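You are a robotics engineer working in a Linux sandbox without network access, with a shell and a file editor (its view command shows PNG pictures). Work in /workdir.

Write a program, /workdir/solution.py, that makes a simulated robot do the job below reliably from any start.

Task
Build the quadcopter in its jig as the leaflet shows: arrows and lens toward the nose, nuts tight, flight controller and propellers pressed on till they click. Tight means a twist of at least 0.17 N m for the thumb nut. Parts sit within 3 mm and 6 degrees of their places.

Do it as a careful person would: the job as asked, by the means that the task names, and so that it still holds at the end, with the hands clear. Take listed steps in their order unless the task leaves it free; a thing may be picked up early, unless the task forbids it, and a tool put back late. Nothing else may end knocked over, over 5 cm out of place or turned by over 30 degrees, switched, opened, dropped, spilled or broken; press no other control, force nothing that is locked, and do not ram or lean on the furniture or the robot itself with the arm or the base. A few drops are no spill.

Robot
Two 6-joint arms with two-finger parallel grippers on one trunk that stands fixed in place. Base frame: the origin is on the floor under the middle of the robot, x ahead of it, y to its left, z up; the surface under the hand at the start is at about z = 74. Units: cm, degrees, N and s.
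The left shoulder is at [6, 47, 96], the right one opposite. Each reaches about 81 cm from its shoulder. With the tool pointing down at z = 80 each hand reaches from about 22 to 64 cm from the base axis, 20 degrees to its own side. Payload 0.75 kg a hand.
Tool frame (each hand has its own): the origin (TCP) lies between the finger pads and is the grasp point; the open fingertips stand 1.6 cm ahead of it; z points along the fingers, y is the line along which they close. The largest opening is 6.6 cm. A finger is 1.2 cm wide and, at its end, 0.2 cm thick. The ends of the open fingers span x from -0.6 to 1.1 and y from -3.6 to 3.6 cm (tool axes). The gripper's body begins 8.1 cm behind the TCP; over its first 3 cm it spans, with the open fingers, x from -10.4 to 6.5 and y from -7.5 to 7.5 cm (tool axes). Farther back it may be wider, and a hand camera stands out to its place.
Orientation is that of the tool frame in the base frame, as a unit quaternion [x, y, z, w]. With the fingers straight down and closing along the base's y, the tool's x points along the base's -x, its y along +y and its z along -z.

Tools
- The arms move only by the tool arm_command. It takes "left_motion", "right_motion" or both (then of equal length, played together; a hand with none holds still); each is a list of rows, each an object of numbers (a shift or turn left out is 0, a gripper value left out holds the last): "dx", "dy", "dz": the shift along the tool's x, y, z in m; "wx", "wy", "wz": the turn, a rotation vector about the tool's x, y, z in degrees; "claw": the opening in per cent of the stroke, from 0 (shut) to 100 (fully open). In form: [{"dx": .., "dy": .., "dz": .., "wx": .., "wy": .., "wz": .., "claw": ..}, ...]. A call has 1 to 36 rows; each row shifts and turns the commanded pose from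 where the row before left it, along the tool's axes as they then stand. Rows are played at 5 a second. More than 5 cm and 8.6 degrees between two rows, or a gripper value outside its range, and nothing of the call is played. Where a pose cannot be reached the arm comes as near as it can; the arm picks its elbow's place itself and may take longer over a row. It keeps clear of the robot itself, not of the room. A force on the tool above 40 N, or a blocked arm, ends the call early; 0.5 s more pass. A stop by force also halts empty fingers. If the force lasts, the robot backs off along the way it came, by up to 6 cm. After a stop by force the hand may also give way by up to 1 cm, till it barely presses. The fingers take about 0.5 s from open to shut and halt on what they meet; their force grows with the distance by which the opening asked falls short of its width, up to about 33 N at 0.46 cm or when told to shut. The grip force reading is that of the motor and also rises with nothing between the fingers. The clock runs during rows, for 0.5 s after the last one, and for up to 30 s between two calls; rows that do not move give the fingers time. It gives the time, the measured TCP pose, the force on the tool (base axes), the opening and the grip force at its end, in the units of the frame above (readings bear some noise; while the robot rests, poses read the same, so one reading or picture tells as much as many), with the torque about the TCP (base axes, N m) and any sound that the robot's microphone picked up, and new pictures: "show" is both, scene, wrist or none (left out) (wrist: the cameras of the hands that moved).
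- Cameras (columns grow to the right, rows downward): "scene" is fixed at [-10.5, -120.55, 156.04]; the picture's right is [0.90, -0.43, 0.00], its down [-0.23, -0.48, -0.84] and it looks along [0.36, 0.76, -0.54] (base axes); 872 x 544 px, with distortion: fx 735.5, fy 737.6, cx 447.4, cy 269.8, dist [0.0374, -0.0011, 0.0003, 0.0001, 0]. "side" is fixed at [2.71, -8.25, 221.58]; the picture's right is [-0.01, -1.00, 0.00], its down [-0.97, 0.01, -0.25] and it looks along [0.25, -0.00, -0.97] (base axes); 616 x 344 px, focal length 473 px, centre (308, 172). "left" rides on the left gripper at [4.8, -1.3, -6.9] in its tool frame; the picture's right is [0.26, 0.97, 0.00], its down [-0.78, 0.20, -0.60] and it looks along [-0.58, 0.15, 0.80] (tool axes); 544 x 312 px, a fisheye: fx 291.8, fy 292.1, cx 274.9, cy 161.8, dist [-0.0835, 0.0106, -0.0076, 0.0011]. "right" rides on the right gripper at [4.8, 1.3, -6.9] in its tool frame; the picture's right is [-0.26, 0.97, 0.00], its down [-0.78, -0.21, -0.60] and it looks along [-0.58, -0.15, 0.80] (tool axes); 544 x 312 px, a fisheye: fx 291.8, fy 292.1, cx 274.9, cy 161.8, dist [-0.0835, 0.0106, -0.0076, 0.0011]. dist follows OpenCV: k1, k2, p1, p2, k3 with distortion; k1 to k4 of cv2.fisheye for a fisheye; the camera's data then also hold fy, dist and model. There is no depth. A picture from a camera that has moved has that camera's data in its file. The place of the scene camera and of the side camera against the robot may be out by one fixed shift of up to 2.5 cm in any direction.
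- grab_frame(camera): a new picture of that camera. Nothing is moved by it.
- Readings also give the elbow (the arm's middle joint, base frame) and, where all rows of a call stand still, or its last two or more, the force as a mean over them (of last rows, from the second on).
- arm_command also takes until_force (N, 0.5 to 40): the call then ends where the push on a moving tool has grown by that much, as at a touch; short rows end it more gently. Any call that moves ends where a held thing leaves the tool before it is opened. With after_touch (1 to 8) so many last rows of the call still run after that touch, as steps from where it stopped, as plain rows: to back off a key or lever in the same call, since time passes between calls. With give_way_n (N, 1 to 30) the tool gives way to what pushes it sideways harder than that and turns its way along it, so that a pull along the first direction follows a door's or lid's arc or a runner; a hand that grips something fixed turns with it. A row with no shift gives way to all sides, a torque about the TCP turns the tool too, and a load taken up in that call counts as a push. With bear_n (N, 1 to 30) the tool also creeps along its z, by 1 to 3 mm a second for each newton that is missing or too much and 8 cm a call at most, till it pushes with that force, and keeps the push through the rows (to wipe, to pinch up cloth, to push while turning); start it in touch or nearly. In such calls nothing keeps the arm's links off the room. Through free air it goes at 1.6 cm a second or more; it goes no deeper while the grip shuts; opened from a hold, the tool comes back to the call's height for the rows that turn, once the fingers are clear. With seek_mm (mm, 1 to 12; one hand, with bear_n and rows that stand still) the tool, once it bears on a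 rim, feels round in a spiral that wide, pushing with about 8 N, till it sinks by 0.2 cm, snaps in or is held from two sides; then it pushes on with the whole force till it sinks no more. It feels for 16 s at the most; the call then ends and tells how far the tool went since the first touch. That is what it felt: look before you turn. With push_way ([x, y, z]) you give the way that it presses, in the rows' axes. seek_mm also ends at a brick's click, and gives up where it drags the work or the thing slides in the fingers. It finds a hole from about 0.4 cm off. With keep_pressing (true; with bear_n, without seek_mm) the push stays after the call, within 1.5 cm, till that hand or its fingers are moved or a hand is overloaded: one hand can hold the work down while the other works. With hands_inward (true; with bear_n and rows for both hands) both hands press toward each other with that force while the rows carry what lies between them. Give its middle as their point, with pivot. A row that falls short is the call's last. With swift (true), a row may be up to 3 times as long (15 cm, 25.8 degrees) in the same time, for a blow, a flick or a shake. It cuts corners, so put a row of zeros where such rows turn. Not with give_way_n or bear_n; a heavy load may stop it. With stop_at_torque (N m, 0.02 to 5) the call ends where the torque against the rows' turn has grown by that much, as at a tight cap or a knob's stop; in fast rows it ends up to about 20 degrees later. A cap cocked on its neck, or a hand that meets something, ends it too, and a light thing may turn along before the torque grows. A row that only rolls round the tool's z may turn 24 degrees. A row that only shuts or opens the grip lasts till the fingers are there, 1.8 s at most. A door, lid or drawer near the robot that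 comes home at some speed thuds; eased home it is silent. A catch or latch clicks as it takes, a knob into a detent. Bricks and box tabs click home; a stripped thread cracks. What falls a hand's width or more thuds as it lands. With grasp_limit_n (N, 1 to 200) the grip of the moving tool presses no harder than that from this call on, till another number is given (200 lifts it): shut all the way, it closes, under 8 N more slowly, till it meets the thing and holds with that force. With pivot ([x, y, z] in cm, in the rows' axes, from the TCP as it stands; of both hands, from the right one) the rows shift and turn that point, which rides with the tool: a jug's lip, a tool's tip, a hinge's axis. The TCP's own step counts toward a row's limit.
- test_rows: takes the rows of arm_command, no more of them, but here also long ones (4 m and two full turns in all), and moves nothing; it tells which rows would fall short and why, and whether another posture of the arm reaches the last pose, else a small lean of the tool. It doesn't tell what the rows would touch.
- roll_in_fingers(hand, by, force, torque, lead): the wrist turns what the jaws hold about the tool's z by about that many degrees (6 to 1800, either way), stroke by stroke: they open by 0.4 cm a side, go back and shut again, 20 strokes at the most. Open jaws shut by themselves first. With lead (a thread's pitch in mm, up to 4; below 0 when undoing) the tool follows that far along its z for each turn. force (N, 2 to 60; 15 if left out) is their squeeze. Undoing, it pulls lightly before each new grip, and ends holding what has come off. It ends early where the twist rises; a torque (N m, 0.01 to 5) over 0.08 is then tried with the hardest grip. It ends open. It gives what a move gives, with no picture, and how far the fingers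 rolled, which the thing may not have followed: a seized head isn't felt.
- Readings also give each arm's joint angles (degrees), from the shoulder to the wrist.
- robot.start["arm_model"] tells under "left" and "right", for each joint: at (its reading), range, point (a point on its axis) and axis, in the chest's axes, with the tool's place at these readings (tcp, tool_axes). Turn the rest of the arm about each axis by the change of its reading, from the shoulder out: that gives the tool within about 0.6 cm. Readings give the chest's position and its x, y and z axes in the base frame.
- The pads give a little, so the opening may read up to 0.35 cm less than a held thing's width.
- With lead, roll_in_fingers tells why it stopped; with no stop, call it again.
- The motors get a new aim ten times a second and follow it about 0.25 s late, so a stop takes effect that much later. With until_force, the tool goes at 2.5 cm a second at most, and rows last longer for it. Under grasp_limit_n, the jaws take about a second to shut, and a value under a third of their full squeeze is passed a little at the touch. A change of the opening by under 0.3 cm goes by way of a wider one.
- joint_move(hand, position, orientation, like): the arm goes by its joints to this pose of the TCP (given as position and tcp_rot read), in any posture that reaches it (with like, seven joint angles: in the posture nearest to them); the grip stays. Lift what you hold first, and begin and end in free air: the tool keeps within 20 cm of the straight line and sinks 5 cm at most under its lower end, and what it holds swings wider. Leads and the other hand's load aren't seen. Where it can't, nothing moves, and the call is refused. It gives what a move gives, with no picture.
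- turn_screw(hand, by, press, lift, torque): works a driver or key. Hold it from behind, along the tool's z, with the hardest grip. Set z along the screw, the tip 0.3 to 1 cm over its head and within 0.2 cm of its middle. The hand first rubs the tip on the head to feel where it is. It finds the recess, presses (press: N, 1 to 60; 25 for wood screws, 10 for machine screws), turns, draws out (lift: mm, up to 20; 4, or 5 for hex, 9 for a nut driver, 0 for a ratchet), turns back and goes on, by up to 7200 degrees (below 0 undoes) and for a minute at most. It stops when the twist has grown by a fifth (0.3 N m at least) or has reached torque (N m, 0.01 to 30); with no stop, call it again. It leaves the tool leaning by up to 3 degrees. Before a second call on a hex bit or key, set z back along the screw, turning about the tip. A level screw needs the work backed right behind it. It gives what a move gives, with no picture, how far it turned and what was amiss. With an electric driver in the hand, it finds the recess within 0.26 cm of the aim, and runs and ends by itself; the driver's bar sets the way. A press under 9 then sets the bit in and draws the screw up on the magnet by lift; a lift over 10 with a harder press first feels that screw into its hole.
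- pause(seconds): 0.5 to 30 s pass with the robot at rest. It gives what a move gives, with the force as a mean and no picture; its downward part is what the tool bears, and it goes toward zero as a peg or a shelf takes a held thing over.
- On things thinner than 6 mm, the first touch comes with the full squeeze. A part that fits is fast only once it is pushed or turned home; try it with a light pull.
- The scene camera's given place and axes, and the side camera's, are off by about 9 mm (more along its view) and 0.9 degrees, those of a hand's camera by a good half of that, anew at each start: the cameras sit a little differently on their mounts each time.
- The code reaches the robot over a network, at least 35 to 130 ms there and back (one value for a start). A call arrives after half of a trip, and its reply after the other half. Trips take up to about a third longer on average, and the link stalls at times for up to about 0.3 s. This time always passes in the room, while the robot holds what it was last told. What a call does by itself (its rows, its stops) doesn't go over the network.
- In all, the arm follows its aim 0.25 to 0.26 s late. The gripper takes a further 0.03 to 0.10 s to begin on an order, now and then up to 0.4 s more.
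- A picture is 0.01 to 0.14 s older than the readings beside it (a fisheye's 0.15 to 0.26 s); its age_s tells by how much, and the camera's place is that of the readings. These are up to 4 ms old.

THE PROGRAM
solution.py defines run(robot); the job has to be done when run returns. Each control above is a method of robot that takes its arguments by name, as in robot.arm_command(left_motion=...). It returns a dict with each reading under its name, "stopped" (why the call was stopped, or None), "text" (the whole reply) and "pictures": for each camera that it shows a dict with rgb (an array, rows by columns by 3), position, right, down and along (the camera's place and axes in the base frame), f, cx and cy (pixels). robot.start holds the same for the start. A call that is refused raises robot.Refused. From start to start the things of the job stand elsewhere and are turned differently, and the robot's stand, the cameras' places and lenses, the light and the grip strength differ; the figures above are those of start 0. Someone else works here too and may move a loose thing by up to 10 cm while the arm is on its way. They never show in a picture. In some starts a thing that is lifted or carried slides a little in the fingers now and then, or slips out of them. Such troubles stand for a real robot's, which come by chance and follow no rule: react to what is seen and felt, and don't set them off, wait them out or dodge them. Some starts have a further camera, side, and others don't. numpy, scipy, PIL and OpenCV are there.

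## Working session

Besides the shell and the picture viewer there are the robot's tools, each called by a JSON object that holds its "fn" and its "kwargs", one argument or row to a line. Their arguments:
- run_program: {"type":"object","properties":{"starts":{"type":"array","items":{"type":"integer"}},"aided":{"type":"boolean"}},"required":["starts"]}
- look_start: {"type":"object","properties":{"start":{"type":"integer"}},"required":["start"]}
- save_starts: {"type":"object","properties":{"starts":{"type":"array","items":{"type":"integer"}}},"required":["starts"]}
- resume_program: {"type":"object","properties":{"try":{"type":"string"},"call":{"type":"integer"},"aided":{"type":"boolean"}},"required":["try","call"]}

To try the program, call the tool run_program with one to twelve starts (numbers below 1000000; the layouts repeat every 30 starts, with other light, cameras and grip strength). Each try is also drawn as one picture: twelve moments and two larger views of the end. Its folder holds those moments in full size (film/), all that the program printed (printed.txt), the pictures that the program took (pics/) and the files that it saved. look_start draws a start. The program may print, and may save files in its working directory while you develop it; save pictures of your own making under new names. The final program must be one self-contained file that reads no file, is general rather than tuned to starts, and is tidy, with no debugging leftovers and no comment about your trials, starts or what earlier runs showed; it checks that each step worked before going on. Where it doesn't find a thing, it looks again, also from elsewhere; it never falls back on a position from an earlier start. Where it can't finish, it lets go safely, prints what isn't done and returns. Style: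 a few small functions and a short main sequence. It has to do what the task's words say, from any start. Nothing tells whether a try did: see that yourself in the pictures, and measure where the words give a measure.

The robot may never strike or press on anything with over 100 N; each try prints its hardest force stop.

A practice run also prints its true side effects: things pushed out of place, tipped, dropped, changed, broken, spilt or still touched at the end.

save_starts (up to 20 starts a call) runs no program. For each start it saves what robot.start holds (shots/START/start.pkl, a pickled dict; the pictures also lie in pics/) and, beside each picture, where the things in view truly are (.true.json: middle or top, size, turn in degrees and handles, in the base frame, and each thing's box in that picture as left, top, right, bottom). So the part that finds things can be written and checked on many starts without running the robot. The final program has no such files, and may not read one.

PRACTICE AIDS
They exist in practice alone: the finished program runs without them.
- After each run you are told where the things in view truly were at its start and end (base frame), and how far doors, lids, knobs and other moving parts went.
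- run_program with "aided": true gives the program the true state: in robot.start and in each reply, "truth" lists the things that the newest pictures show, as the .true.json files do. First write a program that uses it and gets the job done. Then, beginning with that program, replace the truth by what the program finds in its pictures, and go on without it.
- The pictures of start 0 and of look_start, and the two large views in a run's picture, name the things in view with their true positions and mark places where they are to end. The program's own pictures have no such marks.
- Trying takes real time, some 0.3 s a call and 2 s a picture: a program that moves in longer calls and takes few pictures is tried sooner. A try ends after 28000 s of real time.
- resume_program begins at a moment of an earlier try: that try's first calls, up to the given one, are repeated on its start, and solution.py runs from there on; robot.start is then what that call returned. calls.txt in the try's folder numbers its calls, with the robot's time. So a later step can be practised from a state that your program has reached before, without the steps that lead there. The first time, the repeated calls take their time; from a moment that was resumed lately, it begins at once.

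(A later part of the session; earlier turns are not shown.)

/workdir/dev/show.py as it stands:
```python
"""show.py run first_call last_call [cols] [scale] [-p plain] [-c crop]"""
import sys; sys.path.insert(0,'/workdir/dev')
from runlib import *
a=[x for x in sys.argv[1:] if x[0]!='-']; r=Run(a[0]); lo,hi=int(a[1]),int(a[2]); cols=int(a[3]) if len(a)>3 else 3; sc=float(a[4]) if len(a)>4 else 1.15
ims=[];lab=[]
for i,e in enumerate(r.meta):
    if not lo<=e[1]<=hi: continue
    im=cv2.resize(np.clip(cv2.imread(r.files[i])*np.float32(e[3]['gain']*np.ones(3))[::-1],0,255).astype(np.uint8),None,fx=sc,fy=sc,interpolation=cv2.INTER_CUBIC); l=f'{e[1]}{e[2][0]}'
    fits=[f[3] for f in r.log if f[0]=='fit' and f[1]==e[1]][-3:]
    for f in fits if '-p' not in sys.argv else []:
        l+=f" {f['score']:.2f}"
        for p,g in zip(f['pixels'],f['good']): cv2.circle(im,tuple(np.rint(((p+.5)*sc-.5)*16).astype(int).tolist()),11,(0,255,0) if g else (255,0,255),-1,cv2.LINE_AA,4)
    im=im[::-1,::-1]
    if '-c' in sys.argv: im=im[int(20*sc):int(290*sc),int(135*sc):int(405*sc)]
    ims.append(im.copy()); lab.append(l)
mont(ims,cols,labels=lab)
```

```bash
cd /workdir; cat src/j_moves.py
```

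```text
# ---------------------------------------------------------------- picking up and setting down

PADS, HELD_DOUBT = pose((PAD_MIDDLE, 0, 1.1)), np.array([0.12, 0.05, 0.12, 1.0, 2.5, 1.0])


def distance(A, B, model):
    """The most that any point of a model moves between two poses."""
    corners = model.ends[:, 0]
    return norm(move(A, corners) - move(B, corners), axis=1).max()


def swung(held, degrees):
    """A load's pose to the tool after it has turned between the pads."""
    return PADS @ pose(R=rot('y', degrees)) @ inv(PADS) @ held


def see_load(bench, hand, view, fresh=False):
    """Finds how a fresh load lies in the fingers, or whether one has slid since; gives how far it has."""
    thing, tool, before = hand.load, view.T @ inv(hand.camera), hand.held

    def guess(scale, reach, handicap, swing=0):
        pads, T = tool @ swung(PADS, swing), tool @ swung(before, swing)
        fit = Fit(view, [(thing.model, T)], pads, scale * HELD_DOUBT, bench.bodies(thing), reach, 2.0)
        return fit.score, fit.score - handicap, inv(tool) @ fit.T @ inv(pads) @ T

    guesses = [guess(0.01, 2, 0.2 * fresh), guess(1, 12, 0.1)]
    if max(score for score, _, _ in guesses) < 0.55:
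        guesses.append(guess(4, 36, 0.25))
    if max(score for score, _, _ in guesses) < 0.4 and thing.kind == 'arm':
        guesses += [guess(4, 36, 0.2, swing) for swing in range(-90, 91, 15) if (tool @ swung(before, swing))[2, 0] < 0]
    _, merit, held = max(guesses, key=lambda item: item[1])
    print('    load', [round(g[0], 2) for g in guesses], 0, to_vector(inv(PADS) @ held @ inv(before) @ PADS).round(2))  #D
    hand.held = held if merit > 0.2 else before
    thing.T, slide = tool @ hand.held, distance(before, hand.held, thing.model)
    if slide > 2.5:
        raise Mishap(f'the {thing.name} has swung in the fingers')
    return slide


def see_thing(bench, hand, thing, reach):
    before = thing.T  #D
    score = observe(thing, hand.look(), bench.bodies(thing), reach)
    print('    see', thing.name, round(score, 2), to_vector(inv(before) @ thing.T).round(2))  #D
    return score


def grasp(bench, thing, grip):
    """Takes hold of a thing, looking at it on the way in."""
    hand, planned = grip.hand, thing.T
    above = (hand.reach(lifted(backed(planned @ grip.tool, back), up)) for back, up in ((6, 0), (4, 0), (2, 2), (0, 3)))
    bench.go(hand, next((q for q in above if q is not None), None), OPEN)
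    thing.reset_doubt()
    if see_thing(bench, hand, thing, 24) < 0.35:
        raise Lost(thing, 'is not where it was')
    room = finger_room(thing.T @ grip.tool, grip.width, bench.bodies(thing))
    if not room or hand.reach(thing.T @ grip.tool) is None:
        raise Mishap(f'the {thing.name} needs another grip')
    hand.line(lifted(thing.T @ grip.tool, 2.0), opening=grip.width + 2 * max(room - 0.15, 0.25))
    if see_thing(bench, hand, thing, 10) < 0.35:
        raise Lost(thing, 'is not under the fingers')
    hand.close_in(thing.T @ grip.tool)
    if see_thing(bench, hand, thing, 8) < 0.25:
        raise Lost(thing, 'is not between the fingers')
    held = inv(hand.T) @ thing.T
    hand.fingers(0)
    print('    opening', hand.opening, 'held', to_vector(grip.tool @ held).round(2))  #D
    if abs(hand.opening - grip.width + 0.1) > 0.35:
        hand.fingers(grip.width + 2 * room)
        raise Lost(thing, 'was missed')
    hand.grip, hand.held = grip, pose((0, inv(grip.tool)[1, 3] - held[1, 3], 0)) @ held


def pick(bench, thing, grip):
    grasp(bench, thing, grip)
    grip.hand.load, thing.source = thing, thing.T
    draw_up(bench, grip.hand)
    see_load(bench, grip.hand, grip.hand.look(), fresh=True)


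def load_pose(hand):
    return hand.T @ hand.held


def covered(model, T, bodies):
    """Whether some bodies are in the way of a thing that is lifted from this pose."""
    points = move(T, surface(model, 0.7))
    return clearance(np.concatenate([points + (0, 0, up) for up in np.arange(0.7, 7, 0.3)]), bodies, 1, 0) < 0.3


def draw_up(bench, hand):
    """Lifts the load: clear of the posts, or first sideways out from under what has been built."""
    model, T, built = hand.load.model, load_pose(hand), [thing.body for thing in bench.filled.values()]
    x, y, z = move(inv(bench.jig.T), T[:3, 3])
    if z < DECK and covered(model, T, built):
        points = np.r_[move(T, surface(model, 0.7)), move(hand.T, gripper_points(hand.opening))] + (0, 0, 0.4)
        shifts = (rot('z', angle) @ (way, 0, 0) for way in (1.5, 3, 5, 8) for angle in range(0, 360, 20))
        for shift in (shift for shift in shifts if not covered(model, pose(shift) @ T, built)):
            if all(clearance(points + share * shift, bench.bodies(hand.load), 1) > 0.1 for share in (0.25, 0.5, 0.75, 1)):
                hand.step(lifted(hand.T, 0.4))
                hand.line(pose(shift) @ hand.T)
                break
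    hand.line(lifted(hand.T, max(2.5, (POST_TOP + 1 - z) * (max(abs(x), abs(y)) < 4))))


def lower(hand, goal, height):
    """Steps the load down to a height over a pose; gives how far off that it ends."""
    hand.step(lifted(goal, height) @ inv(hand.held), steady=True)
    miss = (load_pose(hand) - lifted(goal, height))[:3, 3]
    print('    lower %.2f' % height, (10 * miss).round(1), hand.reply[f'{hand.side}_contact_force'])  #D
    return miss


def descend(hand, goal, depths):
    """Lowers the load to ever greater depths under a pose for as long as it follows; gives the depth reached."""
    for depth in depths:
        lag = lower(hand, goal, -depth)[2]
        if lag > (0.26 if depth < 1 else 0.6):
            break
    return depth - lag


def carry(bench, hand, goal, height):
    """Brings the load to a height over its goal, and looks how it lies in the fingers then."""
    for _ in range(3):
        bench.go(hand, hand.reach(lifted(goal, height) @ inv(hand.held)))
        view = hand.look()
        if see_load(bench, hand, view) < 0.5:
            break
    return view


def open_up(bench, hand, thing):
    """Opens the fingers round a thing as far as there is room. A pull would undo a click, so there the grip goes slack first."""
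    clicked = thing.mounted and thing.kind != 'nut'
    if clicked:
        hand.step(lifted(hand.T, -0.35), steady=True)
        hand.fingers(0, SLACK_GRIP)
    else:
        hand.relax()
    gap = np.clip(finger_room(hand.T, hand.opening, bench.bodies(thing)) - 0.25, 0.3, 0.75)
    hand.fingers(hand.opening + 2 * gap, SLACK_GRIP if clicked else FULL_GRIP)
    hand.step(lifted(hand.T, 1.8), steady=True)


def let_go(bench, hand, thing):
    if hand.load:
        thing.T, hand.load = load_pose(hand), None
    thing.reset_doubt()
    open_up(bench, hand, thing)
    hand.line(lifted(hand.T, 1.7))


def level_load(bench, hand, spot):
    """Stands the low end of a load that has swung in the fingers on its spot, and goes down round that till it lies level."""
    level, tool, model = inv(hand.grip.tool), spot @ hand.grip.tool, hand.load.model
    swing, path = to_vector(hand.held @ hand.grip.tool)[4], []
    if abs(swing) < 12:
        return
    for degrees in np.linspace(swing, 0, 12):
        hanging, lying = (move(T, model.ends[:, 0]) for T in (tool @ swung(level, degrees), spot))
        end = model.ends[:, 0, 0].argmax()
        path.append(pose((*(lying - hanging)[end, :2], lying[:, 2].min() - hanging[:, 2].min())) @ tool)
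    bench.go(hand, hand.reach(lifted(path[0], 2)))
    for T in path:
        hand.line(lifted(T, -0.3))
        print('    level', (10 * (hand.T - T)[:3, 3]).round(1), hand.reply[f'{hand.side}_contact_force'], hand.opening)  #D
    hand.held = level
    draw_up(bench, hand)


def set_down(bench, hand, spot):
    thing = hand.load
    carry(bench, hand, spot, 2.5)
    hand.step(lifted(spot, 1.0) @ inv(hand.held))
    descend(hand, spot, (-0.2, 0.15, 0.4, 0.65))
    let_go(bench, hand, thing)
    if see_thing(bench, hand, thing, 12) < 0.35:
        raise Lost(thing, 'is not where it was put')


# ---------------------------------------------------------------- mounting a part

PLAY = dict(board=(0.08, 0.08, 0.04, 0.3, 0.3, 1), arm=(0.12, 0.12, 0.08, 0.5, 0.4, 2))
PITCH, THREAD, NUT_WIDTH = 0.07, 0.42, HOLDS['nut'][0].width
FREE_TWIST, STIFF_TWIST, LEAST_TWIST = 0.08, 0.12, 0.17
FREE_TURNS, MOST_TURNS = 4.6, 11


def see_jig(bench, view):
    """How a picture shows the jig to be shifted from its known place."""
    built = [thing for thing in bench.things if thing.mounted and thing.kind not in ('arm', 'propeller')]
    fit = Fit(view, [thing.body for thing in built], bench.jig.T, (0.15, 0.15, 0.1, 0.2, 0.2, 0.3), bench.bodies(*built), 8)
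    print('    jig', round(fit.score, 2), fit.count, to_vector(inv(bench.jig.T) @ fit.T).round(2))  #D
    return fit.T @ inv(bench.jig.T) if fit.score > 0.35 else np.eye(4)


def see_carrier(bench, view, carrier, shift):
    """How a picture shows a mounted part to be shifted: as the jig is, and within its play."""
    T = shift @ carrier.T
    fit = Fit(view, [(carrier.model, T)], T, PLAY[carrier.kind], bench.bodies(carrier), 14, 2.0)
    print('    carrier', round(fit.score, 2), fit.count, to_vector(inv(T) @ fit.T).round(2))  #D
    return fit.T @ inv(carrier.T) if fit.score > 0.35 else shift


def see_goal(bench, view, seat, goal):
    """A goal as this picture shows it."""
    shift = see_jig(bench, view)
    carriers = [thing for thing in bench.filled.values() if thing.kind == seat.carrier]
    if carriers:
        shift = see_carrier(bench, view, min(carriers, key=lambda thing: norm((thing.T - goal)[:2, 3])), shift)
    return shift @ goal


def line_up(bench, hand, seat, goal, drifts):
    """Rehearses the way down just above the guide and notes the hand's drift; gives the guide's mouth as seen."""
    mouth = lifted(see_goal(bench, carry(bench, hand, goal, seat.entry + 1.4), seat, goal), seat.entry)
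    for _ in range(2):
        aim = pose(-np.mean(drifts, 0)) @ mouth
        hand.step(lifted(aim, 1.4) @ inv(hand.held))
        drifts.append(lower(hand, aim, 0.7 if seat.name == 'nut' else 0.35))
        view = hand.look()
        see_load(bench, hand, view)
        if drifts[-1][2] > 1:
            raise Mishap(f'something is in the way of the {seat.name}')
        mouth = lifted(see_goal(bench, view, seat, goal), seat.entry)
    return mouth


def feel_mouth(hand, mouth, drift):
    """Touches the guide beside its middle. A picture errs most along its line of sight, so the mouth is moved that way."""
    aim = pose(0.5 * unit(hand.T[:3, 1] * (1, 1, 0)) - drift) @ mouth
    hand.step(lifted(aim, 0.85) @ inv(hand.held))
    depth = descend(hand, aim, (0.35, 0.6, 0.85)) + drift[2]
    sight = (load_pose(hand) - hand.T @ hand.camera)[:3, 3]
    print('   mouth lies deeper by', round(depth, 2))  #D
    return pose(-depth * np.r_[np.clip(0.7 * sight[:2] / sight[2], -0.8, 0.8), 1]) @ mouth if abs(depth) < 0.3 else mouth


def insert(bench, hand, seat, goal):
    """Gets the load onto its guide by light touches round the mouth, and down it; gives the pose that it has reached."""
    depths = [0.37] + [depth for depth in (0.7, 1.5, 2.5, 3.5) if depth < seat.travel - 0.1] + [seat.travel + 0.3]
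    enough = max(0.12, min(0.7 * seat.travel, seat.travel - 0.15) if seat.carrier else seat.travel - 0.3)
    drifts, hand.clicked = [np.zeros(3)], False
    for attempt in range(32):
        if attempt % 8 == 0:
            mouth = feel_mouth(hand, line_up(bench, hand, seat, goal, drifts), np.mean(drifts, 0))
        offset = rot('z', 137.5 * attempt) @ (0.032 * attempt ** 0.5, 0, 0) - np.mean(drifts, 0) * (1, 1, 0)
        aim = pose(offset) @ mouth @ flat(0, 0, 0, 0.15 * attempt ** 0.5 * np.sin(attempt))
        hand.step(lifted(aim, 0.85) @ inv(hand.held))
        depth = descend(hand, aim, depths)
        print('   attempt', attempt, 'offset', (10 * (aim - mouth)[:2, 3]).round(1), 'depth', round(depth, 2))  #D
        if hand.clicked or depth > enough:
            return lifted(aim, -seat.travel)
    raise Mishap(f'the {seat.name} does not go on')


def press_home(hand, goal, depths):
    """Presses the load ever harder toward a pose till it clicks."""
    for depth in depths:
        if not hand.clicked:
            lower(hand, goal, -depth)


def click_on(bench, hand, seat, goal):
    hand.clicked = False
    try:
        press_home(hand, insert(bench, hand, seat, goal), (0.6, 0.9, 1.2, 1.6, 2.0))
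    except Mishap:
        if not hand.clicked:
            raise
    if not hand.clicked:
        raise Mishap(f'the {seat.name} does not click')


def longest_arc(bench, hand, nut, seated, tool):
    """The longest run of yaws through which a hand can turn a nut clockwise, with the tool at this pose to it."""
    yaws, points = np.arange(360, -360, -5), gripper_points(NUT_WIDTH + 0.7)
    tools = np.array([seated @ flat(0, 0, 0, yaw) @ tool for yaw in yaws])
    free = np.minimum(hand.margins(tools), hand.margins(lifted(tools, 2.5))).min(-1) > 3
    for k in np.flatnonzero(free[:72]):
        free[k::72] = clearance(move(tools[k], points), bench.bodies(nut), 0.3) > 0.1
    yaws = max(np.split(yaws, np.flatnonzero(~(free[1:] & free[:-1])) + 1), key=len)
    return yaws[len(yaws) // 16::3][:19] if len(yaws) > 1 else np.zeros(1)


def turn(hand, axis, tool, yaws):
    """Turns what the fingers hold through some yaws, following its thread; gives the twist at the end."""
    hand.follow(backward(hand.side, np.array([axis @ flat(0, 0, PITCH * yaw / 360, yaw) @ tool for yaw in yaws])), swift=True)
    way = hand.T[:3, 2]
    return np.dot(hand.reply[f'{hand.side}_wrist_torque'], way) / way[2]


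def start_nut(bench, hand, seat, goal):
    """Puts a nut on its post and turns it till its thread has caught."""
    yaws = longest_arc(bench, hand, hand.load, goal, inv(hand.held))
    goal = goal @ flat(0, 0, 0, yaws[0])
    insert(bench, hand, seat, goal)
    nut, axis = hand.load, lifted(flat(*load_pose(hand)[:3, 3], yaw_of(goal)), -0.2)
    nut.T, hand.load = lifted(goal, THREAD), None
    turn(hand, axis, inv(hand.held), yaws - yaws[0])
    let_go(bench, hand, nut)


def take_nut(bench, hand, nut, seated, tool):
    """Grips a nut on its post with the tool at this pose to its seat; gives the nut's pose."""
    bench.go(hand, hand.reach(lifted(seated @ tool, 2.3)), NUT_WIDTH + 1)
    nut.T, nut.doubt = flat(*nut.T[:3, 3], yaw_of(seated)), np.diag(np.square([0.1, 0.1, 0.05, 0.1, 0.1, 0.01]))
    if see_thing(bench, hand, nut, 14) < 0.3:
        raise Lost(nut, 'has come off its post')
    axis = flat(*nut.T[:2, 3], max(nut.T[2, 3], seated[2, 3]), yaw_of(seated))
    hand.close_in(axis @ tool, 0.2)
    hand.fingers(0)
    return axis


def rises_of(twists):
    """How far each twist lies above those of the nut's free run, which are the wrist's own friction."""
    return twists - np.median(list(itertools.takewhile(lambda twist: twist < FREE_TWIST + 0.1, twists)))


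def wrench(hand, axis, tool, yaws, twists):
    """Makes one stroke on a nut, or part of one if it comes to a stop, and notes the twists; tells whether it is tight."""
    slips = 0
    for piece in np.array_split(yaws[1:], (len(yaws) + 1) // 3):
        twists.append(turn(hand, lifted(axis, -0.1 - PITCH * yaws[0] / 360), tool, piece))
        second, highest = np.sort(rises_of(twists)[-6:])[-2:]
        if highest > LEAST_TWIST + 0.01 and second > LEAST_TWIST - 0.03:
            return True
        slips += slips > 0 or rises_of(twists)[-1] > STIFF_TWIST
        if slips > 2 or hand.opening < NUT_WIDTH - 0.3:
            break
    return False


def screw(bench, nut, seated, turns):
    """Screws a nut down stroke by stroke, by so many turns or till it is tight; gives the hand that did it."""
    ways = [(hand, tool, longest_arc(bench, hand, nut, seated, tool))
            for hand in bench.hands for tool in (HOLDS['nut'][0].tool(0, tilt, 0, 0) for tilt in TILTS if abs(tilt) < 40)]
    hand, tool, yaws = max(ways, key=lambda way: np.log(len(way[2])) - tilt_of(way[1]) / 35)
    if len(yaws) < 3:
        raise Mishap('a nut is out of reach')
    twists, stroke = nut.twists.setdefault(hand, [FREE_TWIST] * 4), yaws[0] - yaws[-1]
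    print('   strokes', hand.side, round(tilt_of(tool)), stroke)  #D
    for _ in range(int(turns * 360 / stroke)):
        n = len(twists)  #D
        nut.tight = wrench(hand, take_nut(bench, hand, nut, seated, flat(0, 0, 0, yaws[0]) @ tool), tool, yaws, twists)
        print('    stroke z %.2f' % (nut.T[2, 3] - seated[2, 3]), np.round(twists[n:], 2), hand.opening)  #D
        open_up(bench, hand, nut)
        if not nut.tight and (rises_of(twists) > STIFF_TWIST).sum() > 11:
            print(f'A nut turns no further, but the fingers slip on it at {rises_of(twists).max():.2f} N m.')
            nut.tight = True
        if nut.tight:
            break
        nut.T = lifted(nut.T, max(-PITCH * stroke / 360, seated[2, 3] - nut.T[2, 3]))
    return hand


def nudge(hand, goal, way):
    """Moves the tool a little along one way to a goal, with an aim ever farther ahead while it sticks."""
    aim = goal
    for _ in range(4):
        hand.step(aim)
        miss = (goal - hand.T)[:3, 3] @ way
        print('    nudge', round(10 * miss, 1), hand.reply[f'{hand.side}_contact_force'])  #D
        if abs(miss) < 0.06:
            break
        aim = pose(np.clip(miss, -0.2, 0.2) * way) @ aim
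    hand.relax()


def centre_arm(bench, arm, grip):
    """Takes a mounted arm by its motor and turns it back to the middle of its play, if it is seen to be off that."""
    hand, wide = grip.hand, grip.width + 1.2
    bench.go(hand, hand.reach(lifted(arm.T @ grip.tool, 3)), wide)
    for _ in range(4):
        view = hand.look()
        shift = see_jig(bench, view)
        wanted, seen = shift @ arm.T, see_carrier(bench, view, arm, shift) @ arm.T
        print('   motor is off by', move(inv(wanted) @ seen, (MOTOR, 0, 2))[1].round(2))  #D
        if abs(move(inv(wanted) @ seen, (MOTOR, 0, 2))[1]) < 0.12:
            return
        hand.close_in(seen @ grip.tool)
        hand.fingers(0)
        nudge(hand, wanted @ grip.tool, wanted[:3, 1])
        hand.fingers(wide)
        hand.step(lifted(wanted @ grip.tool, 3))


def check_seat(bench, hand, thing, seat, goal):
    """Makes sure by a picture that a part sits in its place."""
    view = hand.look()
    thing.T = seen = see_goal(bench, view, seat, goal)
    thing.doubt = np.diag(np.square([0.15, 0.15, 0.15, 1.5, 1.5, 3]))
    score = observe(thing, view, bench.bodies(thing))
    off = to_vector(inv(seen) @ thing.T)
    print('   check', thing.name, round(score, 2), off.round(2))  #D
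    if score < 0.3 or norm(off[:3]) > 0.45 or norm(off[3:5]) > 6:
        raise Lost(thing, 'does not sit in its place')
    note_done(bench, thing, seat, goal)
    bench.setbacks = 0


def note_done(bench, thing, seat, goal):
    thing.T, thing.mounted, bench.filled[seat] = goal, True, thing


def screw_down(bench, nut, seat, turns=FREE_TURNS):
    goal = bench.jig.T @ seat.T
    check_seat(bench, screw(bench, nut, goal, turns), nut, seat, goal)


def mount(bench, hand, seat, goal):
    """Fits the load to its seat."""
    thing = hand.load
    checkpoint(bench, 'picked ' + thing.name)  #D
    if thing.kind == 'nut':
        start_nut(bench, hand, seat, goal)
        return screw_down(bench, thing, seat)
    if seat.carrier:
        click_on(bench, hand, seat, goal)
        hand.load = None
        note_done(bench, thing, seat, goal)
    else:
        insert(bench, hand, seat, goal)
    let_go(bench, hand, thing)
    check_seat(bench, hand, thing, seat, goal)
```

```bash
cd /workdir; cat src/k_job.py; grep -n "in the way" -B14 -A3 runs/035_start129/trace.txt | head -150
```

```text
# ---------------------------------------------------------------- the job

MOST_MOVES, MOST_SETBACKS = 90, 11
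PROPELLER_BERTH, HAND_BERTH = Model(box(-7, 7, -1.7, 1.7, -0.3, 2.2, 'white')), Model(cylinder(7, 0, 2, 'white'))


def taking(bench, grips, thing, coming=(), usable=True):
    return Holding(grips, [(0, thing.T)], 3, [*bench.bodies(thing), *coming], usable)


def seating(bench, grips, seat):
    return Holding(grips, seat.goals(bench.jig.T), seat.entry + 1.5, bench.bodies(*loose(bench)), [grip.fine for grip in grips])


def relay(bench, thing, seats, coming=(), limit=np.inf):
    """Moves a part to a free spot from which it can go to one of some seats, within a limit of cost; tells whether it did.

    A toppled part that can't be stood up as it lies is first laid another way round.
    """
    grips = grips_of(bench, thing.kind, TILTS + STEEP_TILTS * int(thing.toppled))
    bodies = [*bench.bodies(thing), *coming]
    source, spots = taking(bench, grips, thing), free_spots(bench, thing, bodies)

    def plans():
        for seat in (seat for seat in seats if seat.name == thing.name):
            yield plan_relay(source, seating(bench, grips, seat), spots, bodies)
        if thing.toppled and spots:
            halfway = free_spots(bench, thing, bodies, thing.T[:3, :3] if thing.T[2, 2] > -0.5 else rot('y', 90))
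            yield plan_relay(source, Holding(grips, spots[::11], 4, bodies), halfway[::5], bodies)

    for cost, grip, spot in plans():
        if cost < limit:
            print('  relay', thing.name, thing.T[:2, 3].round(1), round(cost, 1), grip.hand.side, round(tilt_of(thing.T @ grip.tool)), to_vector(spot).round(1))  #D
            pick(bench, thing, grip)
            set_down(bench, grip.hand, spot)
            return True
    return False


def built_by(bench, name):
    """The bodies on the jig once the step of a part is done; with a berth round the propellers, as a touch may pop them."""
    last = next(k for k, step in enumerate(STEPS) if name in {seat.name for seat in step})
    return [(PROPELLER_BERTH if seat.carrier == 'arm' else MODELS[seat.name], bench.jig.T @ seat.T)
            for step in STEPS[:last + 1] for seat in step]


def bring_out(bench):
    """Moves a part that the growing quadcopter would cover or hem in; tells whether there was one."""
    for thing in (thing for thing in loose(bench) if thing.kind != 'arm'):
        grips, coming = grips_of(bench, thing.kind), built_by(bench, thing.name)
        now, later = taking(bench, grips, thing).cheapest(), taking(bench, grips, thing, coming).cheapest()
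        if (later > max(now + 1, 5) or covered(*thing.body, coming)) and relay(bench, thing, SEATS, coming):
            return True
    return False


def in_the_way(bench, thing, grip, goal):
    """The loose parts that a part at its goal would cover, or that it or the hand on it would meet."""
    points = np.r_[move(goal, surface(thing.model, 0.7)), move(goal @ grip.tool, gripper_points(grip.width + 1))]
    return [other for other in loose(bench) if other is not thing
            and (clearance(points, [other.body], 1, 0) < 0.5 or covered(*other.body, [(thing.model, goal)]))]


def make_room(bench, thing, seats):
    """Moves a loose part that keeps another from being taken or handed over; tells whether there was one."""
    grips, bodies = grips_of(bench, thing.kind, TILTS + STEEP_TILTS * int(thing.toppled)), bench.bodies(*loose(bench))
    source, spots = Holding(grips, [(0, thing.T)], 3, bodies), free_spots(bench, thing, bodies)
    for seat in (seat for seat in seats if seat.name == thing.name):
        cost, grip, spot = plan_relay(source, seating(bench, grips, seat), spots, bodies)
        places = (thing.T, spot) if cost < np.inf else ()
        others = [other for T in places for other in in_the_way(bench, thing, grip, T)]
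        if any(relay(bench, other, SEATS, [(HAND_BERTH, pose(T[:3, 3])) for T in places]) for other in others):
            return True
    return False


def finish_begun(bench, seats):
    """Fastens a part that a mishap has left on its seat; tells whether there was one."""
    for seat in seats:
        goal = bench.jig.T @ seat.T
        for thing in loose(bench, seat.name):
            on_seat = norm((thing.T - lifted(goal, THREAD / 2))[:3, 3]) < 0.6 and thing.T[2, 2] > 0.99
            if on_seat and thing.kind == 'nut':
                screw_down(bench, thing, seat)
                return True
            if on_seat and seat.carrier and (len(seat.turns) > 1 or abs(yaw_of(inv(goal) @ thing.T)) < 6):
                note_done(bench, thing, seat, goal @ flat(0, 0, 0, yaw_of(inv(goal) @ thing.T)))
                thing.doubted = True
                return True
    return False


def secure_frame(bench):
    """Points the arms, which the work on the frame has jogged, at the propellers' places, and then tightens the nuts."""
    grips = [grip for grip in grips_of(bench, 'arm') if not grip.fine]
    for seat, thing in list(bench.filled.items()):
        if thing.kind == 'arm' and not thing.centred:
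            thing.centred = True
            if grip := taking(bench, grips, thing).best():
                print('  centre', thing.name, grip.hand.side, round(tilt_of(grip.tool)), seat.T[:2, 3])  #D
                centre_arm(bench, thing, grip)
        elif thing.kind == 'nut' and not thing.tight:
            screw_down(bench, thing, seat, MOST_TURNS)
            if not thing.tight:
                raise Lost(thing, 'does not come tight')


def advance(bench, seats):
    """Makes the next move toward filling some seats."""
    if finish_begun(bench, seats) or (not bench.filled and bring_out(bench)):
        return
    if seats[0].carrier == 'arm':
        secure_frame(bench)
    grips, plans = grips_of(bench, seats[0].name.split()[-1]), []
    for name in dict.fromkeys(seat.name for seat in seats if loose(bench, seat.name)):
        things, own = loose(bench, name), [seat for seat in seats if seat.name == name]
        cost, i, j, grip, goal = plan_direct([taking(bench, grips, thing, usable=not thing.toppled) for thing in things],
                                             [seating(bench, grips, seat) for seat in own])
        plans.append((cost, things[i], own[j], grip, goal))
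    if not plans:
        bench.setbacks += 2
        raise Mishap(f'no {seats[0].name} is to be seen')
    cost, thing, seat, grip, goal = min(plans, key=lambda plan: plan[0])
    if cost == np.inf:
        wanted = [thing for thing in loose(bench) if thing.name in {seat.name for seat in seats}]
        if not any(way(bench, thing, seats) for way in (relay, make_room) for thing in wanted):
            raise Mishap(f'no way was found to bring a {seat.name} to its place')
        return
    if cost > 7 and relay(bench, thing, [seat], limit=cost - 2):
        return
    if any(relay(bench, other, SEATS, [(thing.model, goal)]) for other in in_the_way(bench, thing, grip, goal)):
        return
    print('  mount', thing.name, thing.T[:2, 3].round(1), round(cost, 1), grip.hand.side, round(tilt_of(grip.tool)), to_vector(inv(bench.jig.T) @ goal).round(1))  #D
    pick(bench, thing, grip)
    mount(bench, grip.hand, seat, goal)


def doubted_seats(bench):
    """The seats whose parts may have popped loose: those near where a pop was heard, or else all that click."""
    clicked = [thing for seat, thing in bench.filled.items() if seat.carrier]
    for hand in bench.hands:
        while hand.pops:
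            place = hand.pops.pop()
            for thing in [thing for thing in clicked if norm(thing.T[:2, 3] - place) < 3] or clicked:
                thing.doubted = True
    return [seat for seat, thing in bench.filled.items() if thing.doubted]


def press_again(bench, seat):
    """Presses a part onto its carrier once more. If it doesn't click, it was still fast."""
    thing = bench.filled[seat]
    goal, grips = thing.T, grips_of(bench, thing.kind)
    grip = taking(bench, grips, thing, usable=[grip.fine for grip in grips]).best()
    if not grip:
        print(f'A pop was heard, but the {thing.name} is out of reach and was not pressed again.')
        thing.doubted = False
        return
    print('  again', thing.name, grip.hand.side, round(tilt_of(grip.tool))); NOTES.append('again')  #D
    grasp(bench, thing, grip)
    grip.hand.clicked = False
    press_home(grip.hand, load_pose(grip.hand), (0.4, 0.8, 1.2))
    thing.doubted = False
    let_go(bench, grip.hand, thing)
    check_seat(bench, grip.hand, thing, seat, goal)


def put_aside(bench, hand):
    """Sets the load down on the handiest free spot, or else where it came from."""
    thing = hand.load
    draw_up(bench, hand)
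    bodies = bench.bodies(thing)
    spots = Holding([hand.grip], [*free_spots(bench, thing, bodies), (20, thing.source)], 8, bodies)
    spot = spots.poses[spots.costs.argmin()] if spots.best() else thing.source
    level_load(bench, hand, spot)
    set_down(bench, hand, spot)


def free_hands(bench):
    """Leaves both hands empty and above the work."""
    for hand in bench.hands:
        if hand.load:
            put_aside(bench, hand)
        elif hand.T[2, 3] < TABLE + 11:
            hand.relax()
            hand.fingers(hand.opening + 0.7)
            hand.line(lifted(hand.T, 5))


def find_again(bench, thing):
    """Looks for a lost part round its last place and on the open seats."""
    away = norm(cell_centres() - thing.middle[:2], axis=2)
    views, yaws = [], len(KINDS[thing.kind].yaws)
    guesses = [Thing(thing.name, T) for T in [thing.T] + [
        lifted(goal, THREAD / 2) for seat in SEATS if seat.name == thing.name and seat not in bench.filled
        for _, goal in seat.goals(bench.jig.T)[:min(yaws, 12)]]]
    guesses[0].doubt = np.diag(np.square([0.4, 0.4, 0.4, 5, 5, 6]))
    scan(bench, (away < 11) & (cell_centres()[..., 0] > 24), views, 1.8)
    find(bench, views, away < 17, guesses)


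def open_seats(bench):
    """The empty seats of the leaflet's first unfinished step."""
    return next((seats for step in STEPS if (seats := [seat for seat in step if seat not in bench.filled])), [])


def recover(bench):
    """Gets ready to go on after a mishap."""
    free_hands(bench)
    while bench.lost:
        find_again(bench, bench.lost[-1])
        bench.lost.pop()
    needed = {seat.name for seat in open_seats(bench)}
    if bench.things and (bench.setbacks % 4 == 0 or needed & set(missing(bench, PARTS))):
        survey(bench)


def note_mishap(bench, mishap):
    print('Trying again:', mishap)
    if isinstance(mishap, Lost) and mishap.thing in bench.things:
        bench.things.remove(mishap.thing)
        bench.filled = {seat: thing for seat, thing in bench.filled.items() if thing is not mishap.thing}
        bench.lost.append(mishap.thing)
    bench.setbacks += 1
    checkpoint(bench, f'MISHAP {mishap}')  #D
    if not isinstance(mishap, Mishap): traceback.print_exc(file=TRACE)  #D


def build(bench):
    """Fills the seats in the leaflet's order, and gets over mishaps on the way."""
    troubled = False
    for _ in range(MOST_MOVES):
        try:
            if troubled:
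                recover(bench)
            troubled = False
            if not bench.things:
                survey(bench, learn_arms(bench))
            checkpoint(bench, f'ready {len(bench.filled)}')  #D
            if seats := doubted_seats(bench):
                press_again(bench, seats[0])
            elif seats := open_seats(bench):
                advance(bench, seats)
            else:
                return
        except bench.troubles as mishap:
            note_mishap(bench, mishap)
            troubled = True
            if bench.setbacks > MOST_SETBACKS:
                return


def withdraw(bench):
    for _ in range(3):
        try:
            free_hands(bench)
            for hand in sorted(bench.hands, key=lambda hand: hand.parked):
                bench.park(hand)
            return
        except bench.troubles as mishap:
            print('Trying again:', mishap)


def unfinished(bench):
    """The names of the parts that are not in their seats and fast."""
    doubted = doubted_seats(bench)
    return [seat.name for seat in SEATS
            if seat not in bench.filled or seat in doubted or (seat.name == 'nut' and not bench.filled[seat].tight)]


def run(robot):
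    bench = Bench(robot)
    try:
        build(bench)
    finally:
        withdraw(bench)
    names = unfinished(bench)
    print('Not done: ' + ', '.join(names) if names else 'The quadcopter is built.')
139-   attempt 12 offset [-1.8  0.7] depth -0.79
140-    lower -0.37 [ 0.9 -2.8 11.7] [-3.1, 2.3, 14.7]
141-   attempt 13 offset [0.3 1. ] depth -0.8
142-    lower -0.37 [ 1.  -2.7 11.3] [2.5, -3.2, 15.0]
143-   attempt 14 offset [-1.5  2.3] depth -0.76
144-    lower -0.37 [ 2.  -2.3 11.7] [2.9, -2.5, 15.8]
145-   attempt 15 offset [-1.  0.] depth -0.8
146-    load [0.47, 0.55] 0 [ 0.  0. -0. -0.  0. -0.]
147-    jig 0.64 795 [ 0.02  0.03  0.02 -0.1  -0.   -0.1 ]
148-    lower 0.35 [ 1.1 -2.1 10. ] [2.6, -2.9, 13.2]
149-    load [0.46, 0.54, 0.59] 0 [ 0. -0. -0. -0.  0. -0.]
150-    jig 0.63 828 [ 0.03  0.01 -0.03 -0.13  0.02 -0.11]
151-    lower 0.35 [ 1.1 -2.4 11.1] [-0.4, 1.0, 12.7]
152-    load [0.46, 0.53, 0.57] 0 [-0.  0. -0. -0.  0.  0.]
153:Trying again: something is in the way of the orange arm
154:[327] t=432 MISHAP something is in the way of the orange arm
155-    load [0.49, 0.77] 0 [ 0.04  0.01 -0.05 -0.88 -2.11 -0.2 ]
156-    lower 0.20 [-0.4 -0.4 -0.8] [1.0, 0.0, 1.3]
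157-    lower -0.15 [ 0.6 -0.7  0.8] [-7.1, 3.4, 5.0]
--
211-    lower -0.37 [ 1.  -2.3 11.2] [3.4, -2.4, 13.7]
212-   attempt 11 offset [-0.4  2. ] depth -0.75
213-    lower -0.37 [ 2.5 -1.5 11.1] [1.2, -1.2, 13.3]
214-   attempt 12 offset [-1.6  0.4] depth -0.74
215-    lower -0.37 [ 1.3 -1.9 11.3] [-2.5, 3.2, 13.7]
216-   attempt 13 offset [0.5 0.7] depth -0.76
217-    lower -0.37 [ 2.  -2.1 11.2] [2.4, -1.8, 14.3]
218-   attempt 14 offset [-1.4  2. ] depth -0.75
219-    lower -0.37 [ 1.9 -1.  11. ] [3.3, -2.7, 15.1]
220-   attempt 15 offset [-0.8 -0.2] depth -0.73
221-    load [0.49, 0.6] 0 [ 0.03 -0.01 -0.04 -0.27 -1.28 -0.05]
222-    jig 0.64 799 [ 0.01 -0.01  0.02 -0.01  0.02 -0.05]
223-    lower 0.35 [ 1.3 -1.9 10.3] [3.5, -2.9, 13.5]
224-    load [0.59, 0.63] 0 [-0.  0. -0. -0. -0. -0.]
225:Trying again: something is in the way of the orange arm
226:[411] t=516 MISHAP something is in the way of the orange arm
227-    load [0.71, 0.79] 0 [ 0.  0. -0. -0. -0.  0.]
228-    lower 0.20 [-1.1 -0.4  0. ] [-6.3, 3.2, 2.7]
229-    lower -0.15 [ 0.2 -1.1  0.9] [0.5, -0.5, 4.4]
--
260-   attempt 4 offset [-1.9  1.3] depth -0.75
261-    lower -0.37 [ 2.1 -3.9 11. ] [-1.5, 0.6, 11.3]
262-   attempt 5 offset [-0.6  1.1] depth -0.73
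263-    lower -0.37 [ 3.2 -3.1 11.1] [-1.0, 0.8, 12.1]
264-   attempt 6 offset [-1.5  2.2] depth -0.74
265-    lower -0.37 [ 3.5 -2.7 11.1] [-0.8, 0.8, 12.2]
266-   attempt 7 offset [-1.6  0.7] depth -0.74
267-    load [0.35, 0.68] 0 [ 0.02 -0.01 -0.06 -0.01 -2.48 -0.11]
268-    jig 0.58 815 [ 0.03  0.    0.04 -0.17  0.08 -0.09]
269-    lower 0.35 [ 2.2 -2.6  8.9] [-1.4, 1.2, 10.5]
270-    load [0.67, 0.68] 0 [ 0.  0. -0. -0. -0.  0.]
271-    jig 0.58 840 [ 0.05  0.   -0.03 -0.14  0.08 -0.1 ]
272-    lower 0.35 [ 2.8 -3.3 10.5] [1.2, -1.4, 13.1]
273-    load [0.63, 0.7] 0 [ 0. -0.  0. -0. -0. -0.]
274:Trying again: something is in the way of the orange arm
275:[471] t=579 MISHAP something is in the way of the orange arm
276-    load [0.65, 0.74] 0 [ 0. -0. -0. -0. -0. -0.]
277-    lower 0.20 [ 0.4 -0.1 -0. ] [-3.7, 2.1, 2.6]
278-    lower -0.15 [ 1.2 -0.5  1.2] [-1.0, 0.1, 5.0]
--
307-    lower -0.37 [ 3.1 -2.6 13.8] [2.0, -0.2, 16.9]
308-   attempt 3 offset [-1.2  0.9] depth -1.01
309-    lower -0.37 [ 3.2 -1.6 13.7] [2.5, -1.7, 15.7]
310-   attempt 4 offset [-2.2  0.4] depth -1.0
311-    lower -0.37 [ 2.9 -2.3 13.8] [-2.0, -1.3, 14.7]
312-   attempt 5 offset [-1.   0.1] depth -1.01
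313-    lower -0.37 [ 3.6 -3.4 13.8] [0.1, 1.1, 13.6]
314-   attempt 6 offset [-1.8  1.2] depth -1.01
315-    lower -0.37 [ 3.6 -1.3 13.5] [-4.5, 4.0, 14.4]
316-   attempt 7 offset [-2.  -0.3] depth -0.98
317-    load [0.63, 0.63] 0 [-0.  0. -0.  0.  0.  0.]
318-    jig 0.65 816 [-0.    0.01 -0.01 -0.13  0.   -0.13]
319-    lower 0.35 [ 2.4 -1.7 11.9] [-6.1, 5.1, 13.1]
320-    load [0.59, 0.65] 0 [-0.  0. -0.  0.  0.  0.]
321:Trying again: something is in the way of the orange arm
322:[628] t=806 MISHAP something is in the way of the orange arm
323-    load [0.68, 0.81] 0 [ 0.03 -0.01 -0.02 -0.14 -1.07  0.39]
324-    lower 0.20 [0.7 0.6 0.2] [-0.7, 2.0, 2.2]
325-    lower -0.15 [ 1.  -0.2  1.8] [-3.3, 2.7, 4.8]
--
353-    lower -0.37 [ 2.8 -2.7 13. ] [2.9, -1.7, 15.6]
354-   attempt 3 offset [-1.2  1.1] depth -0.93
355-    lower -0.37 [ 3.1 -1.4 13. ] [-0.8, 1.0, 13.5]
356-   attempt 4 offset [-2.1  0.5] depth -0.93
357-    lower -0.37 [ 3.  -2.3 13.1] [1.6, -1.8, 15.6]
358-   attempt 5 offset [-0.9  0.3] depth -0.94
359-    lower -0.37 [ 2.3 -2.  13.2] [-2.6, 2.9, 14.0]
360-   attempt 6 offset [-1.7  1.4] depth -0.95
361-    lower -0.37 [ 3.3 -1.5 12.9] [-2.2, 2.9, 13.2]
362-   attempt 7 offset [-1.9 -0.1] depth -0.92
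363-    load [0.68, 0.7] 0 [-0. -0. -0. -0. -0.  0.]
364-    jig 0.65 793 [-0.01 -0.01 -0.01 -0.04  0.03 -0.08]
365-    lower 0.35 [ 3.1 -1.7 10.5] [0.6, -1.6, 13.0]
366-    load [0.62, 0.65] 0 [-0. -0. -0. -0. -0.  0.]
367:Trying again: something is in the way of the orange arm
368:[685] t=860 MISHAP something is in the way of the orange arm
369-    load [0.76, 0.81] 0 [-0. -0.  0. -0. -0. -0.]
370-    lower 0.20 [-0.2 -0.6  0.5] [-3.3, 5.0, 2.9]
371-    lower -0.15 [ 0.1 -0.8  1.4] [-4.1, 6.7, 5.1]
--
426-   attempt 11 offset [-1.3  2.4] depth -0.69
427-    lower -0.37 [ 3.4 -1.  10.9] [-1.2, 0.6, 14.8]
428-   attempt 12 offset [-2.6  0.8] depth -0.72
429-    lower -0.37 [ 2.4 -1.9 11. ] [-0.4, 1.2, 14.7]
430-   attempt 13 offset [-0.5  1.1] depth -0.73
431-    lower -0.37 [ 2.5 -1.6 10.5] [-3.1, 3.6, 12.4]
432-   attempt 14 offset [-2.3  2.4] depth -0.68
433-    lower -0.37 [ 3.  -1.2 10.7] [-1.5, 1.7, 15.1]
434-   attempt 15 offset [-1.8  0.1] depth -0.7
435-    load [0.19, 0.47, 0.76] 0 [ 0.22 -0.05 -0.23 -1.99 -7.8   0.07]
436-    load [0.7, 0.7] 0 [-0.  0. -0.  0.  0.  0.]
437-    jig 0.58 816 [-0.    0.01 -0.02 -0.12  0.06 -0.04]
438-    lower 0.35 [ 3.4 -2.6 12.5] [1.9, -0.8, 15.6]
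439-    load [0.73, 0.73] 0 [-0.  0. -0. -0. -0.  0.]
440:Trying again: something is in the way of the orange arm
441:[772] t=939 MISHAP something is in the way of the orange arm
442-    load [0.82, 0.85] 0 [ 0.  0. -0. -0. -0.  0.]
443-    lower 0.20 [0.4 0.3 0.7] [0.2, -0.7, 2.8]
444-    lower -0.15 [ 0.6 -0.   2.5] [-1.1, 1.8, 6.4]
```

```bash
cd /workdir; python3 dev/show.py 035_start129 253 275; ls runs/035_start129
```

```text
calls.txt
film
film.png
log.pkl
pics
printed.txt
solution.py
trace.txt
```

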